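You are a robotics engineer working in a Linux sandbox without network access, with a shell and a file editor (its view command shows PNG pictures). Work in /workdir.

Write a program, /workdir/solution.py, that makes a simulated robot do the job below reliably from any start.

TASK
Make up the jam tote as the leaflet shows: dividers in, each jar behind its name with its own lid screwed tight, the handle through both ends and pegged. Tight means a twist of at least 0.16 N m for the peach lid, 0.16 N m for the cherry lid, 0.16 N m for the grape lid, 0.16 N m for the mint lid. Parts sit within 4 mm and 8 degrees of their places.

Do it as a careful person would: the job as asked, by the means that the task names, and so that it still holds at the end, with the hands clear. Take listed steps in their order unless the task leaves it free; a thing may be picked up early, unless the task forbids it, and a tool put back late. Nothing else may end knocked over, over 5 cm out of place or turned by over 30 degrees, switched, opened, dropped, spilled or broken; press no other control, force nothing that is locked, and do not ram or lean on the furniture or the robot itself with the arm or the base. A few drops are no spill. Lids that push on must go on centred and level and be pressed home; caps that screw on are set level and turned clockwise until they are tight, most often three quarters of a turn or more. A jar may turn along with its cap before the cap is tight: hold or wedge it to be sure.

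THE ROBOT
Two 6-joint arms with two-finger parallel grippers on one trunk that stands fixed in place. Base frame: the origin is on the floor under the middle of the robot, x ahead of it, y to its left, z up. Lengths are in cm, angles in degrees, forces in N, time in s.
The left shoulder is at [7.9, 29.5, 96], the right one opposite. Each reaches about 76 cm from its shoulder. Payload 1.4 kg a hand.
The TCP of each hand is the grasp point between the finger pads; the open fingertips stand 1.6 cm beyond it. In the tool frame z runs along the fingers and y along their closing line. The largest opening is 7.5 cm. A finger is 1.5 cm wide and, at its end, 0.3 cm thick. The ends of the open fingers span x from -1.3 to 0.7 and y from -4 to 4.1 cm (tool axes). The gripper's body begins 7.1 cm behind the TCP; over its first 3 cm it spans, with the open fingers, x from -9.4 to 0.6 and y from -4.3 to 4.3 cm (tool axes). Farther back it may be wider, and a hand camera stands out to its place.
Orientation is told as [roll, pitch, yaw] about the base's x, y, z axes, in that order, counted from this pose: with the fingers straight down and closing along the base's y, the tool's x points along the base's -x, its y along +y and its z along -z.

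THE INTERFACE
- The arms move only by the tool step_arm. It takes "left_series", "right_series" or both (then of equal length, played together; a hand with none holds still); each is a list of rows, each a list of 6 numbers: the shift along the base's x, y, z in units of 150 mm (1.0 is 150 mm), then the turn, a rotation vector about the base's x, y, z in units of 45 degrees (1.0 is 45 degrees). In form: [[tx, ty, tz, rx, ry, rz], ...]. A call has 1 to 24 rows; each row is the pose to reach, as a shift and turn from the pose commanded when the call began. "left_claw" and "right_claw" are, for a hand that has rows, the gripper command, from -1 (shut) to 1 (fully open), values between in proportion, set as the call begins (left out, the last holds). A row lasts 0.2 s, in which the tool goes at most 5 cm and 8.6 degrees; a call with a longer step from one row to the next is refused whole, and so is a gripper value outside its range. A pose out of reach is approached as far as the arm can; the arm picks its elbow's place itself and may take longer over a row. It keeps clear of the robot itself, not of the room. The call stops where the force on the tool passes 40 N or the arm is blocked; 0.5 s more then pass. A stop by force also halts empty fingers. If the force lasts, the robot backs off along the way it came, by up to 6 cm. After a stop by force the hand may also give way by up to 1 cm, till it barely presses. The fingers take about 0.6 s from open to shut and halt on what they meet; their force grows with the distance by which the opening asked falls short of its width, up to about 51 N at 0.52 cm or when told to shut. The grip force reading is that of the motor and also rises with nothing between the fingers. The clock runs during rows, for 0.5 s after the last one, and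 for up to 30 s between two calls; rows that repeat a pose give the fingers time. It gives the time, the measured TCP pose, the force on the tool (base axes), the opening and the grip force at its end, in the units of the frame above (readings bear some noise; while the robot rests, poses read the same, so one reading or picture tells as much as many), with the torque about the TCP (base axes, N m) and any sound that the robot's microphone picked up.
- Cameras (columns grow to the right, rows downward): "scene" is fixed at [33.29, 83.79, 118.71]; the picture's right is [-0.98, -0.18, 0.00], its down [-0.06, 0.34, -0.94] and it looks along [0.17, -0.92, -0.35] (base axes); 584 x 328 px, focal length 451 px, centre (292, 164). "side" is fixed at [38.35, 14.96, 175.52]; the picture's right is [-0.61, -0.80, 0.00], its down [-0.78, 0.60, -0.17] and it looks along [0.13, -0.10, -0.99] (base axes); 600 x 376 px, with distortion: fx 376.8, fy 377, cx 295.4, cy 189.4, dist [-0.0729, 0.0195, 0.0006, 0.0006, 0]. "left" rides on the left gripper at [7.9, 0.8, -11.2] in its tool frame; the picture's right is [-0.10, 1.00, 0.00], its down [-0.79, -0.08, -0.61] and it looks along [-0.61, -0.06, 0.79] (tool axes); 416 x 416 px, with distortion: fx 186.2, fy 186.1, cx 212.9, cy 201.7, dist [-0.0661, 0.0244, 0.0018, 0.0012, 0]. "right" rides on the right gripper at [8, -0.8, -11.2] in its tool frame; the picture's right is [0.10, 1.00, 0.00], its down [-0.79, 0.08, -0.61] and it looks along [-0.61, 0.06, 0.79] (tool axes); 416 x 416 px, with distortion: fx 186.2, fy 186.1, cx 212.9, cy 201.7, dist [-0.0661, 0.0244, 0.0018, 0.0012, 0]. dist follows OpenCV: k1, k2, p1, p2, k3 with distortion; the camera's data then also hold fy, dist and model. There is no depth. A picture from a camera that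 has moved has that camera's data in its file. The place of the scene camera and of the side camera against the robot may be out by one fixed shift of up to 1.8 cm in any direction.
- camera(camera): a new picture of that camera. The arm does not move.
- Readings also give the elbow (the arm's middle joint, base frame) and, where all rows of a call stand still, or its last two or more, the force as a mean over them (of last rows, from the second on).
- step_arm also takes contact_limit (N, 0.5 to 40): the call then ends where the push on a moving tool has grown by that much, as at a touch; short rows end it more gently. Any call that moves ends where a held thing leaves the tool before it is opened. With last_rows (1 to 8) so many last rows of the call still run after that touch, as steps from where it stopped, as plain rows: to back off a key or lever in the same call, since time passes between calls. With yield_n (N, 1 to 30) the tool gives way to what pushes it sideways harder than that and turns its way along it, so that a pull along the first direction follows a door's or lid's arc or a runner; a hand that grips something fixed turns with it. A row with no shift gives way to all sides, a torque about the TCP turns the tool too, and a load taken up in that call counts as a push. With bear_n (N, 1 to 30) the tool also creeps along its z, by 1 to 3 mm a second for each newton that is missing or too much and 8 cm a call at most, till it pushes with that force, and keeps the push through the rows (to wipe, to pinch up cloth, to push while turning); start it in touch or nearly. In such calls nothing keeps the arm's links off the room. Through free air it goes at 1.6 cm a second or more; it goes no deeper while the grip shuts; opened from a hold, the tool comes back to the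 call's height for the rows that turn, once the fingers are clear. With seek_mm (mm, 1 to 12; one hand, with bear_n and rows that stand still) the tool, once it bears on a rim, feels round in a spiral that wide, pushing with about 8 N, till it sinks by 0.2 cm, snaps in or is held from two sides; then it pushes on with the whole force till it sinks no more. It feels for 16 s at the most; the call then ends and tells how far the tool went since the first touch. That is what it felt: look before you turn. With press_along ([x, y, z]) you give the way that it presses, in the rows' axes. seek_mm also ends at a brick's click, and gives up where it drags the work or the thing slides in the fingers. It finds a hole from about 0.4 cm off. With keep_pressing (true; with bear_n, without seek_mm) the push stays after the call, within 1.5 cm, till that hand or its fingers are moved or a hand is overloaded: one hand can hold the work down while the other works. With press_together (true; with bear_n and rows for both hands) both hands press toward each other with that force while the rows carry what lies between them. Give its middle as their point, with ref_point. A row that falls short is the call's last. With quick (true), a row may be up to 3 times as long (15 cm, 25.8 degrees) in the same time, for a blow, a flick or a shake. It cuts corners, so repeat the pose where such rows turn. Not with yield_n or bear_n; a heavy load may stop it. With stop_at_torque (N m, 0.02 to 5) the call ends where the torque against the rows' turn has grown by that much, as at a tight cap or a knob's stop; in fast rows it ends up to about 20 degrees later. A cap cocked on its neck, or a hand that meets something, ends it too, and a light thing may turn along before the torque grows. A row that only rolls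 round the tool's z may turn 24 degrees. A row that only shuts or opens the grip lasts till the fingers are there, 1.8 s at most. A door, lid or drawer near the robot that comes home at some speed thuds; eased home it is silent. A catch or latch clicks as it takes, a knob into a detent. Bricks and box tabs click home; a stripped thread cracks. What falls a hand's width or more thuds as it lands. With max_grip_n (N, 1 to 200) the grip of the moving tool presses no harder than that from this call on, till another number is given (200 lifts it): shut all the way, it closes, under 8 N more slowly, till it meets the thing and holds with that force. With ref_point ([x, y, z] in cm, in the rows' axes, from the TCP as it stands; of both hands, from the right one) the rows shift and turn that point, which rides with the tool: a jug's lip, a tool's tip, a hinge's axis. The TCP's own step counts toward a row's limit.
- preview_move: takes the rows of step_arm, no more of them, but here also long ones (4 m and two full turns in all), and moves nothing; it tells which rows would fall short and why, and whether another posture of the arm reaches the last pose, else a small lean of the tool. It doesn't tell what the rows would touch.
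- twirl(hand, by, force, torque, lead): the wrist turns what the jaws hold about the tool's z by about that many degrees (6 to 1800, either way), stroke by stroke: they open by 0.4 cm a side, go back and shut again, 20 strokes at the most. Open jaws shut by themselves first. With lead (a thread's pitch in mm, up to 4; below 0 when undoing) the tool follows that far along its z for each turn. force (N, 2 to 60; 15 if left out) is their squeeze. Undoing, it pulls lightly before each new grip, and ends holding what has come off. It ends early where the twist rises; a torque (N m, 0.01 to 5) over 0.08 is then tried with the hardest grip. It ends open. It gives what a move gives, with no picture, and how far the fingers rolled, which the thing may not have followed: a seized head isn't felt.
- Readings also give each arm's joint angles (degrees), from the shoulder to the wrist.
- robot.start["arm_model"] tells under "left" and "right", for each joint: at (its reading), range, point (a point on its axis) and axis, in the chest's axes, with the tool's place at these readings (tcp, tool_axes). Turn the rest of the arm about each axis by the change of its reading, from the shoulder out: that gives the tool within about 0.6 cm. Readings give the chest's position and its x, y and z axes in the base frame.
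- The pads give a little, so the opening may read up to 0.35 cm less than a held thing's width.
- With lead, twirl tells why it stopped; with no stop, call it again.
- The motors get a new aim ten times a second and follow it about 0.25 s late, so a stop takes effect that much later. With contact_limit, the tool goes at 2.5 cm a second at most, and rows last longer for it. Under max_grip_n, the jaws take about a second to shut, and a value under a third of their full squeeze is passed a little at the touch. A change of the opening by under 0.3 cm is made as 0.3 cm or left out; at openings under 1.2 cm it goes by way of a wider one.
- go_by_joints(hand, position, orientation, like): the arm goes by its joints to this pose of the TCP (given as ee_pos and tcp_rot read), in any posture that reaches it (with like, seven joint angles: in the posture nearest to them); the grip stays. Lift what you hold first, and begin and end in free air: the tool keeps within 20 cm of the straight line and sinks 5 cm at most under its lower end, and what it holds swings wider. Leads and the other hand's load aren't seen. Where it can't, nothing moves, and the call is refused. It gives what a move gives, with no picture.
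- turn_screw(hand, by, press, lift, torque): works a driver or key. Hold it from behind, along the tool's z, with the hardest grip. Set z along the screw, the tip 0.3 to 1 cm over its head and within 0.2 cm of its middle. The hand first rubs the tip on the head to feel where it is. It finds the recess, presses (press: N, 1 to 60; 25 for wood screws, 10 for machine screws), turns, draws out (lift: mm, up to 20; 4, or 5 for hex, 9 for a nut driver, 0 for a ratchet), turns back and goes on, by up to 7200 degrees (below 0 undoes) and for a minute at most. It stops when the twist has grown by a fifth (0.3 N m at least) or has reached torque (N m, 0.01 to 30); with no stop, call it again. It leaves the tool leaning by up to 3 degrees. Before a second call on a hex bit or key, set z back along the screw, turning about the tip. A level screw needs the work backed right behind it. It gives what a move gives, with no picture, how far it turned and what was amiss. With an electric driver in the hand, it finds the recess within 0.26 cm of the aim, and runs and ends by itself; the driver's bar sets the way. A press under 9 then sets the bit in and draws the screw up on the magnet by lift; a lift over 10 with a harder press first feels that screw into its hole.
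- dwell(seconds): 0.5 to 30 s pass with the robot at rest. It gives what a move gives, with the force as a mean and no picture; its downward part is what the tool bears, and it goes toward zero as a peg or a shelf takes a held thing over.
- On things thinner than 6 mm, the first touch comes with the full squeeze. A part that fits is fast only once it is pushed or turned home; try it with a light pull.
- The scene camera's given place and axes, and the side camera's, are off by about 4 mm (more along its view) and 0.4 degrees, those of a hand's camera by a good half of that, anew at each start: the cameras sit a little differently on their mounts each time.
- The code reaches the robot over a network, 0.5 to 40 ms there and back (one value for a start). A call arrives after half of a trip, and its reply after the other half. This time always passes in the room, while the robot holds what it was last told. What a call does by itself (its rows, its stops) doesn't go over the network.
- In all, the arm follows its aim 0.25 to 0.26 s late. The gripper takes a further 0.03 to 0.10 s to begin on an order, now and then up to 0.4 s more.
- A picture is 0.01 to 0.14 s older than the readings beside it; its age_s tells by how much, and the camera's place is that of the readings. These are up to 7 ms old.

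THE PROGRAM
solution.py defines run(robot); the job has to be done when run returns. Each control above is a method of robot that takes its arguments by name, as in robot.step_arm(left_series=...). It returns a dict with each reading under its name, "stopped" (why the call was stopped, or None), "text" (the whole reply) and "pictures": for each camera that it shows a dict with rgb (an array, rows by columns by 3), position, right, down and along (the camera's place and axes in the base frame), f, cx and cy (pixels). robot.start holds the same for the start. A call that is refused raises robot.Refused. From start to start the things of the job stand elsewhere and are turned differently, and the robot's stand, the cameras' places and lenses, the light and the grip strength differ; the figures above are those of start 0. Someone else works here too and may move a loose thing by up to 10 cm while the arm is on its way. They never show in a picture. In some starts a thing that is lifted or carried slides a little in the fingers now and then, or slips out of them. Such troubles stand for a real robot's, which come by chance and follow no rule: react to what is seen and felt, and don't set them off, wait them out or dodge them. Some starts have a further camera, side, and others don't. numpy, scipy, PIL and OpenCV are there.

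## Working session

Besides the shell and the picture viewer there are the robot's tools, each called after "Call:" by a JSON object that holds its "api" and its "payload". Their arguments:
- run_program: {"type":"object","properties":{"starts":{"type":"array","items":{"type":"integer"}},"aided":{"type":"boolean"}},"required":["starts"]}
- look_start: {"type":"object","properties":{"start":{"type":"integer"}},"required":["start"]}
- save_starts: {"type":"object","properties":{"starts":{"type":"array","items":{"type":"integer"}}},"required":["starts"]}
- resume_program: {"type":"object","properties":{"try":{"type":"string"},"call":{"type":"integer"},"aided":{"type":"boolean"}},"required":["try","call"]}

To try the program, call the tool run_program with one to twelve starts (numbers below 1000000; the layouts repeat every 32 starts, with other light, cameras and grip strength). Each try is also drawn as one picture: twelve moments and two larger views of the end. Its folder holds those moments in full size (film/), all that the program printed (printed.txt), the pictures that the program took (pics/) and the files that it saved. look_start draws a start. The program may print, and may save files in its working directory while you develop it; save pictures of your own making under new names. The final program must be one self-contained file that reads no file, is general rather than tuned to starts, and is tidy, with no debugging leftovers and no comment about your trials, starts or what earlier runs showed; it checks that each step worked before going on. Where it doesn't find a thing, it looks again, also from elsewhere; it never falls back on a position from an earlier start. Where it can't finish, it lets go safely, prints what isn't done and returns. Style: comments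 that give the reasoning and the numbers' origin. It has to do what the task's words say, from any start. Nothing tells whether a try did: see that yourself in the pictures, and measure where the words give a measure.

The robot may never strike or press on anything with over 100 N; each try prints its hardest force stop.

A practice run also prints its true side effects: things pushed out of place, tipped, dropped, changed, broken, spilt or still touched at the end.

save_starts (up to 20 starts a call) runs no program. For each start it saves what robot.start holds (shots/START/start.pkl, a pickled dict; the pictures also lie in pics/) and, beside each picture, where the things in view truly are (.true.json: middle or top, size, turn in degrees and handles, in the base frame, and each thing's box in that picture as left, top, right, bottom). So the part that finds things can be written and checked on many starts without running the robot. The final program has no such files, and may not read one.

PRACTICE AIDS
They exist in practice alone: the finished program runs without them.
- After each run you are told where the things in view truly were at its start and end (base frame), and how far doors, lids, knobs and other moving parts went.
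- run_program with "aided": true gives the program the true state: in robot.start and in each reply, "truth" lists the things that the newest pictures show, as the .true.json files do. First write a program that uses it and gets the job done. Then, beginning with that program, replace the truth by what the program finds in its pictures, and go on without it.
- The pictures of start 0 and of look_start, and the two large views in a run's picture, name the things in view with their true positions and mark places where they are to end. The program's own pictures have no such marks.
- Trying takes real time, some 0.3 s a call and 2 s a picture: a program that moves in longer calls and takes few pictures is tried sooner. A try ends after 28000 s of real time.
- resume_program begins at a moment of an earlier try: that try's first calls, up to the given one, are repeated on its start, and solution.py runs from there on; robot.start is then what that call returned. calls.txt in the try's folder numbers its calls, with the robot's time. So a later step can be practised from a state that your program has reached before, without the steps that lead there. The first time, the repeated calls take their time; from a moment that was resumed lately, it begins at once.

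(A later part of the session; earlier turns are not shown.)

```bash
cd /workdir; cat src/88_handle.py | sed -n 1,400p
```

```text
# ---------------------------------------------------------------- the handle and its pegs
# The handle is held by one end and pushed in from outside, through the near post and then the far
# one. Places along that way are given as how far the handle's middle is from the tote's.

POST_Y = (POST_IN + POST_OUT) / 2
NEAR_FACE, FAR_FACE = BAR_HALF[1] + POST_OUT, BAR_HALF[1] - POST_IN  # where the tip meets a post
BAR_DIAGONAL, BAR_OPENING = 2 * np.hypot(BAR_HALF[0], BAR_HALF[2]), 2.9
HALF_TURNS = np.array([np.eye(4), *(pose(R=turn(axis, 180)) for axis in (EZ, EY, EX))])  # these leave the handle as it is
PEG_IN = 0.75  # a peg is guided this far; deeper, the fingers would meet the post
PEG_LEAN = 6  # degrees outward, which takes its head 2 mm off the post and which the hole's play allows
OFF_MIDDLE = 0.35  # a handle that has slid farther leaves no room for a peg's head beside the post


def bar_pose(y):
    return pose((0, y, HOLE_Z))


def end_grips(lean, tilts, point=GRIP_POINT, x=0.0, z=0.0):
    """Grips 1 cm from either end of the handle that lean across it, with a point of the tool at (x, z)
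    from its axis. One column for each way round that it may lie."""
    R = (turn(EY, -lean) @ aimed(np.array([-90.0, 90.0])[:, None], tilts)).reshape(-1, 3, 3)
    return HALF_TURNS @ np.vstack([poses((x, k * (BAR_HALF[1] - 1), z) - R @ point, R) for k in (-1, 1)])[:, None]


# Only a hand that leans far forward reaches the handle's rests, so it pinches the diagonal: exactly, or it would roll.
BAR_GRIPS = end_grips(np.arctan2(BAR_HALF[2], BAR_HALF[0]) / DEG, np.arange(-50, 51, 5.0))


def square_up(arm):
    """Notes it if the opening shows that the handle has rolled till two of its faces lie on the pads."""
    bar, across = arm.held, arm.held.local[1, :3]
    if arm.gap > 2 * BAR_HALF[0] + 0.05:
        return
    diagonal = np.abs(across).max() < 0.83
    face = EX if (arm.gap > 1.23 if diagonal else abs(across[0]) > abs(across[2])) else EZ
    middle = apply(bar.local, apply(inv(bar.local), GRIP_POINT) * EY)
    local = about(middle, align(bar.local[:3, :3] @ face * np.sign(across @ face), EY)) @ bar.local
    bar.put(arm.T @ shifted(local, -middle * EY), arm, [0.2] * 3, [3] * 3)
    arm.pinch = arm.gap


def rate_threading(world, arm, grips, strict=True):
    """The merit of grips for the whole way in, from the side on which they hold the handle."""
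    sides = np.sign(grips[..., 1, 3])
    return np.min([rate(world, arm, world.tote.T @ poses(np.multiply.outer(y * sides, EY) + HOLE_Z * EZ, np.eye(3)) @ grips,
                        BAR_OPENING, [world.bar], 2, strict) for y in np.linspace(0, NEAR_FACE + 1.5, 3)], 0)


def at_post(world, end):
    """How far the handle's axis passes from the middle of a post's hole, and whether it is in it."""
    T = inv(world.tote.T) @ world.bar.T
    distance = (end * POST_Y - T[1, 3]) / (T[1, 1] + 1e-9)
    miss = norm(T[:3, 3] + distance * T[:3, 1] - (0, end * POST_Y, HOLE_Z))
    return miss, miss < 0.5 and abs(distance) < BAR_HALF[1] - 0.1


def holds_bar_in_post(world, arm):
    return arm.held is world.bar and (at_post(world, 1)[1] or at_post(world, -1)[1])


class Threader:
    """A hand that holds the handle by one end and pushes it in from that side. The tote slides at
    about 4 N, so no move asks for much more than the way that is known to be free."""

    def __init__(self, world):
        self.world, self.bar, self.tote = world, world.bar, world.tote
        self.arm = take(world, self.bar, BAR_GRIPS, BAR_DIAGONAL, lambda arm: rate_threading(world, arm, BAR_GRIPS).max(1))
        square_up(self.arm)
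        entered = holds_bar_in_post(world, self.arm)
        if entered:
            merit = ((self.tote.T @ HALF_TURNS) * self.bar.T)[:, :3, :3].sum((1, 2))
        else:
            merit = rate_threading(world, self.arm, HALF_TURNS @ inv(self.bar.local), False)
        if merit.max() == -np.inf:
            take_again(world, self.arm)
        self.flip = HALF_TURNS[merit.argmax()]
        self.side = np.sign((self.flip @ inv(self.bar.local))[1, 3])
        self.watched = None
        self.bias = np.zeros(6)  # by how much the joints have ended short of their aims
        if not entered:
            approach(world, self.arm, self.tool(NEAR_FACE + 1.5))

    @property
    def left(self):
        """The way that the handle still has to go."""
        return self.side * apply(inv(self.tote.T), self.bar.T[:3, 3])[1]

    def tool(self, left):
        return self.tote.T @ bar_pose(self.side * left) @ self.flip @ inv(self.bar.local)

    def look(self, end):
        """Looks at the handle, with the other hand's camera at the post at one end."""
        if self.watched != end:
            ways = [NEAR_FACE + 1.5, NEAR_FACE - 4] if end == self.side else [FAR_FACE, 0, 10, 20]
            hole = apply(self.tote.T, (0, end * POST_Y, HOLE_Z))
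            parts = (TOTE, self.tote.T), (BAR, self.tool(ways[0]) @ self.bar.local)
            watch(self.world, self.arm, [*map(self.tool, ways), self.arm.T],
                  np.vstack([outline(*p, hole, 2.7) for p in parts]))
            self.watched = end
        self.tote.disturb(0.5)
        check_hold(self.world, self.arm, self.tote)

    def move(self, left):
        """Slides the handle to a place on its way. Gives by how much each joint ends short."""
        path = self.arm.line(self.tool(left), 0.6)
        self.arm.follow(path + self.bias, free=False, hold=2)
        return path[-1] - self.arm.q

    def line_up(self, face):
        """Brings the tip to 3 mm before a post from straight behind, so that it will go straight on."""
        for _ in range(3):
            self.move(face + 1.6)
            self.bias = np.clip(self.bias + 0.6 * self.move(face + 0.3), -0.7, 0.7)
            if at_post(self.world, self.side if face == NEAR_FACE else -self.side)[0] < 0.17:
                break

    def nudge(self, way):
        """Carries on along the handle by a short way."""
        self.arm.carry_on(shifted(self.arm.T, -self.side * way * self.tote.T[:3, 1]))

    def advance(self, left):
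        """Slides on in steps short enough to notice a jam, and eases off at one."""
        for aim in np.linspace(self.left, left, int((self.left - left) / 3.5) + 2)[1:]:
            self.move(aim)
            if self.left > aim + 1.0:
                self.move(self.left + 0.5)
                return False
        return True


def thread_bar(world):
    """Puts the handle through both posts. Each move is chosen from what the last pictures show."""
    bar, tote, threader = world.bar, world.tote, Threader(world)
    arm, side = threader.arm, threader.side
    lined_up, jams = False, 0
    for _ in range(36):
        threader.look(side if threader.left > NEAR_FACE - 3 else -side)
        (near, in_near), (far, in_far), left = at_post(world, side), at_post(world, -side), threader.left
        dev('bar', side, 'near %.2f far %.2f y %.2f' % (near, far, left), twist(threader.tool(left) @ bar.local, bar.T) * _TW, arm.gap, arm.force, threader.bias)
        face, miss = (FAR_FACE, far) if in_near else (NEAR_FACE, near)
        if arm.gap < arm.pinch - 0.25 or jams > 3:
            raise Trouble("the handle has rolled in the fingers or jams")
        if in_near and in_far:
            if abs(left) < 0.1:
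                break
            if 0 < left < 0.8:
                threader.nudge(left)
            else:
                jams += not threader.advance(0)
        elif in_near and left > face + 2.5:
            jams += not threader.advance(max(left - (3.4 if left > NEAR_FACE - 3 else 6.8), face + 1.6))
        elif lined_up and miss < 0.25 and abs(left - face) < 0.9:
            threader.nudge(left - face + 0.9)
            lined_up = False
        else:
            threader.line_up(face)
            lined_up = True
    if not (at_post(world, 1)[1] and at_post(world, -1)[1]):
        raise Trouble("the handle does not go through the posts")
    let_go(arm, BAR_OPENING, tote)
    bar.put(tote.T @ pose((0, bar.local[1, 3], HOLE_Z - 0.1)), tote, (0.06, 0.2, 0.04), (0.2, 1.5, 0.3))
    withdraw(world, arm)
    check_bar(world, arm, side)


def end_patch(world, end):
    """Points beyond a post, among which the handle ends."""
    ys, zs = np.meshgrid(end * (POST_OUT + np.arange(0.2, 5.5, 0.1)), HOLE_Z + np.arange(-0.5, 0.4, 0.2))
    return apply(world.tote.T, np.c_[0 * ys.ravel(), ys.ravel(), zs.ravel()])


def slide_merits(world, end, slides):
    """How well the handle's colour in the last picture bears out each of some places along the posts.
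    Its edges would not tell, since nearly all of them run that way."""
    (picture, camera, hands), bar = world.views[-1], world.bar
    local, riders = apply(inv(camera), end_patch(world, end)), world.with_riders(bar)
    pixels, rest = picture.project(local), world.shapes(riders) + hands
    tint, behind = chroma(picture.colours(pixels[None]))[0], cast(rest, camera, unit(local))[1]
    counts = picture.inside(pixels) & (behind == MATERIAL["board"])  # the room beyond it may be brown too
    gain = counts * (likeness(tint, CHROMA[MATERIAL[bar.colour]]) - np.maximum(likeness(tint, CHROMA[behind]), 0.2))
    scenes = [rest + [(t.shape, world.tote.T @ pose((0, y, HOLE_Z - 0.1)) @ t.seen_from(bar)) for t in riders] for y in slides]
    return np.array([gain @ (cast(scene, camera, unit(local))[1] == MATERIAL[bar.colour]) for scene in scenes])


def find_slide(world, arm, end):
    """A touch on the handle or its peg may slide it in the posts, so one end is looked at from the side."""
    bar, tote = world.bar, world.tote
    if not inspect(world, arm, end_patch(world, end)[::7], [tote], square_to=tote.T[:3, 1]) or tote.astray:
        return
    slides = np.r_[bar.local[1, 3], np.arange(-2.4, 2.5, 0.15)]
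    merits = slide_merits(world, end, slides)
    best = merits.argmax()
    dev('slide', end, slides[0], slides[best], merits[0], merits[best])
    if abs(slides[best] - slides[0]) > 0.3 and merits[best] > merits[0] + 7:  # about what 2 mm of its length gives
        bar.put(tote.T @ pose((0, slides[best], HOLE_Z - 0.1)), tote, (0.06, 0.2, 0.04), (0.2, 1.5, 0.3))
        world.look(arm, focus=[bar])


def check_bar(world, arm, end):
    """Makes sure that the handle lies in both posts, and notes how far along."""
    find_slide(world, arm, end)
    verify(world, world.bar, bar_pose(world.bar.local[1, 3]), arm)


def centre_bar(world):
    """Pushes the handle back by the end that stands out too far, with the shut fingertips."""
    bar, tote, balls = world.bar, world.tote, hand_balls(0)
    end, out = np.sign(bar.local[1, 3]), abs(bar.local[1, 3])
    R = aimed(ROUND, TILTS[:, None]).reshape(-1, 3, 3)
    spots = (balls[:, :3] - FINGERTIPS) @ R.transpose(0, 2, 1) - 0.25 * EZ
    level = (np.abs(spots[..., ::2]) < BAR_HALF[::2] + balls[:, 3:]).all(-1)
    leads = np.where(level, balls[:, 3] - end * spots[..., 1], 0).max(1)  # the fingers touch this far ahead of their tips
    tools = poses(np.outer(end * (BAR_HALF[1] + leads), EY) - 0.25 * EZ - R @ FINGERTIPS, R)[leads < 0.7]
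    touching = lambda y: tote.T @ bar_pose(end * y) @ tools
    merits = np.array([rate(world, arm, touching(out + 0.9), 0, [], 2, False) - 9 * (arm.held is not None)
                       + rate(world, arm, touching(0), 0, world.with_riders(bar), 0, False) for arm in world.arms])
    which, best = np.unravel_index(merits.argmax(), merits.shape)
    arm = world.arms[which]
    if merits.max() == -np.inf or arm.held:
        raise OutOfReach("no free hand gets at the handle's end")
    approach(world, arm, touching(out + 0.9)[best], 0)
    world.look(arm, focus=[tote])
    descend(arm, touching(out + 0.9)[best])
    pegged = any(peg.parent is bar and peg.local[1, 3] * end > 0 for peg in world.pegs)  # then the post stops it
    for y in (-0.15 * pegged, 0.9):
        arm.follow(arm.line(touching(y)[best], 0.5), free=False, hold=2)
    bar.put(tote.T @ pose((0, 0, HOLE_Z - 0.1)), tote, (0.06, 0.2, 0.04), (0.2, 1.5, 0.3))
    tote.disturb(0.7)
    withdraw(world, arm)
    check_bar(world, arm, end)


def perches(world):
    """Poses across the empty divider stands, from which the handle can be taken for threading. They
    include a roll of 25 degrees, from which it settles on the nearest face."""
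    bar, there = world.bar, {arm: rate_threading(world, arm, BAR_GRIPS).max(1) for arm in world.arms}
    level = [T for roll in (0, 90) for T in free_spots(world, bar, turn(EY, roll), (-11, -10), (4.3, 5.7), STAND_H)[:12]
             if abs(T[1, 1]) > 0.9 and choose_grip(world, bar, T, BAR_GRIPS, BAR_OPENING, there)[1]]
    return np.reshape([shifted(T @ pose(R=turn(EY, roll)) @ U, 0.008 * abs(roll) * EZ)
                       for T in level for roll in (-25, 0, 25) for U in HALF_TURNS], (-1, 4, 4))


def perch_bar(world):
    """Moves the handle from the bare board, where no finger gets under its edge, to the divider stands.
    The lower fingertip slides up to it along the board."""
    bar, on_side = world.bar, abs(world.bar.T[2, 2]) < 0.7
    leans = np.arange(0, 40 if on_side else 34, 5.5)  # with more, the upper finger would pass over it
    heights = 0.2 - BAR_HALF[0 if on_side else 2] + (BAR_OPENING / 2 + 0.3) * np.sin(leans * DEG)
    grips = np.vstack([end_grips(lean, np.arange(-30, 31, 10.0), FINGERTIPS, 0.15, z) for lean, z in zip(leans, heights)])
    arm = take(world, bar, pose(R=turn(EY, 90 * on_side)) @ grips, 1.45,
               lambda arm: np.repeat(-0.08 * leans, len(grips) // len(leans)))
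    square_up(arm)
    put_down(world, arm)


def fetch_peg(world, peg):
    """A peg that has rolled up to a wall leaves no room for a finger, so it is moved out by its ends."""
    middle = PEG_H / 2 * EZ
    grips = about(middle, turn(EX, 90)) @ grips_at(middle, (0, 180), np.arange(-180, 180, 2.5)) @ pose(-0.35 * EZ)
    set_up(world, peg, grips.reshape(-1, 1, 4, 4), PEG_H, free_spots(world, peg, peg.T[:3, :3], x=(-13, -5)))


def tap(world, peg, home):
    """Pushes a peg that has wedged in its hole the rest of the way, with the shut fingertips."""
    tip, R = np.r_[FINGER_FRONT, FINGERTIPS[1:]], aimed(ROUND, TILTS[:, None]).reshape(-1, 3, 3)
    tools = poses(apply(world.bar.T @ home, (0, 0, PEG_H + 0.15)) - R @ tip, R)
    arm = max(world.arms, key=lambda a: rate(world, a, tools, 0, [peg], strict=False).max())
    T, height = tools[rate(world, arm, tools, 0, [peg], strict=False).argmax()], twist(home, peg.local)[2] + 0.5
    approach(world, arm, shifted(T, height * EZ), 0)
    world.look(arm, focus=[world.tote])
    above = shifted(T, apply(peg.T, PEG_H * EZ) + 0.6 * EZ - apply(T, tip) - dip_shift(arm, tip, 0.6)[0] * (1, 1, 0))
    descend(arm, above)
    if settle(world, arm, above, tip, (0.15, 0.15, 0.3), [5] * 3):
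        dip(arm, tip, twist(T, arm.T)[2] + 0.3)
    peg.put(world.bar.T @ shifted(home, 0.1 * EZ), world.bar, (0.06, 0.06, 0.4), (2, 2, 2))
    withdraw(world, arm)


def insert_peg(world, end):
    """Sets a peg into the handle, outside the post at one end."""
    bar, home = world.bar, pose((0, end * PEG_Y, PEG_Z))
    peg = next_loose(world.pegs, apply(bar.T, home[:3, 3]))
    grips = grips_at((0, 0, 2.9), np.arange(-180, 180, 10.0), np.arange(-165, 166, 10.0))
    guided = shifted(home, (SHAFT_H - PEG_IN) * EZ) @ pose(R=turn(EX, -end * PEG_LEAN))
    try:  # the fingers open wide, since one that touched the peg would draw it out again
        arm = place(world, peg, grips, 2 * HEAD_R, bar, guided, ROUND, PEG_IN,
                    (0.07, 0.07, 0.25), (3, 3, 20), home=(0, end * (PEG_Y + 0.05), 0), release=2.2)
    except OutOfReach:
        return fetch_peg(world, peg)
    peg.put(bar.T @ shifted(home, 0.2 * EZ), bar, (0.06, 0.06, 0.4), (2, 2, 2))
    withdraw(world, arm)
    if arm.thud:
        peg.lose()
        raise Trouble("the peg was heard to fall")
    for taps in range(4):
        find_slide(world, arm, end)
        if measure(world, peg, home, arm)[2] < 0.2 or not seen(peg) or taps == 3:
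            break
        tap(world, peg, home)
    verify(world, peg, home, arm)
```

```bash
cd /workdir; cp tmp/sol_053.py solution.py && python3 -m py_compile solution.py && wc -l solution.py; grep -nE "dev\(|truth|open\(|pickle|np\.load|imwrite" solution.py | head; grep -n "^def run" -A32 solution.py; md5sum solution.py; find . -path "*053*" -name "solution*.py" | head -3 | xargs -r md5sum
```

```text
2691 solution.py
229:        """How far points lie outside the shape, a little short of the truth off its corners.
2681:def run(robot):
2682-    world = World(robot)
2683-    try:
2684-        survey(world)
2685-    except MISHAPS as trouble:
2686-        print(f"Trouble (looking round): {trouble}")
2687-    else:
2688-        work(world)
2689-        finish(world)
2690-    left = [what for what, _, _ in to_do(world)]
2691-    print("Not done: " + "; ".join(left) if left else "The tote is made up.")
ae6ea9b8a796af00086fdb14417f462e  solution.py
ae6ea9b8a796af00086fdb14417f462e  ./runs/053_start221/solution.py
ae6ea9b8a796af00086fdb14417f462e  ./runs/053_start214/solution.py
ae6ea9b8a796af00086fdb14417f462e  ./runs/053_start216/solution.py
```

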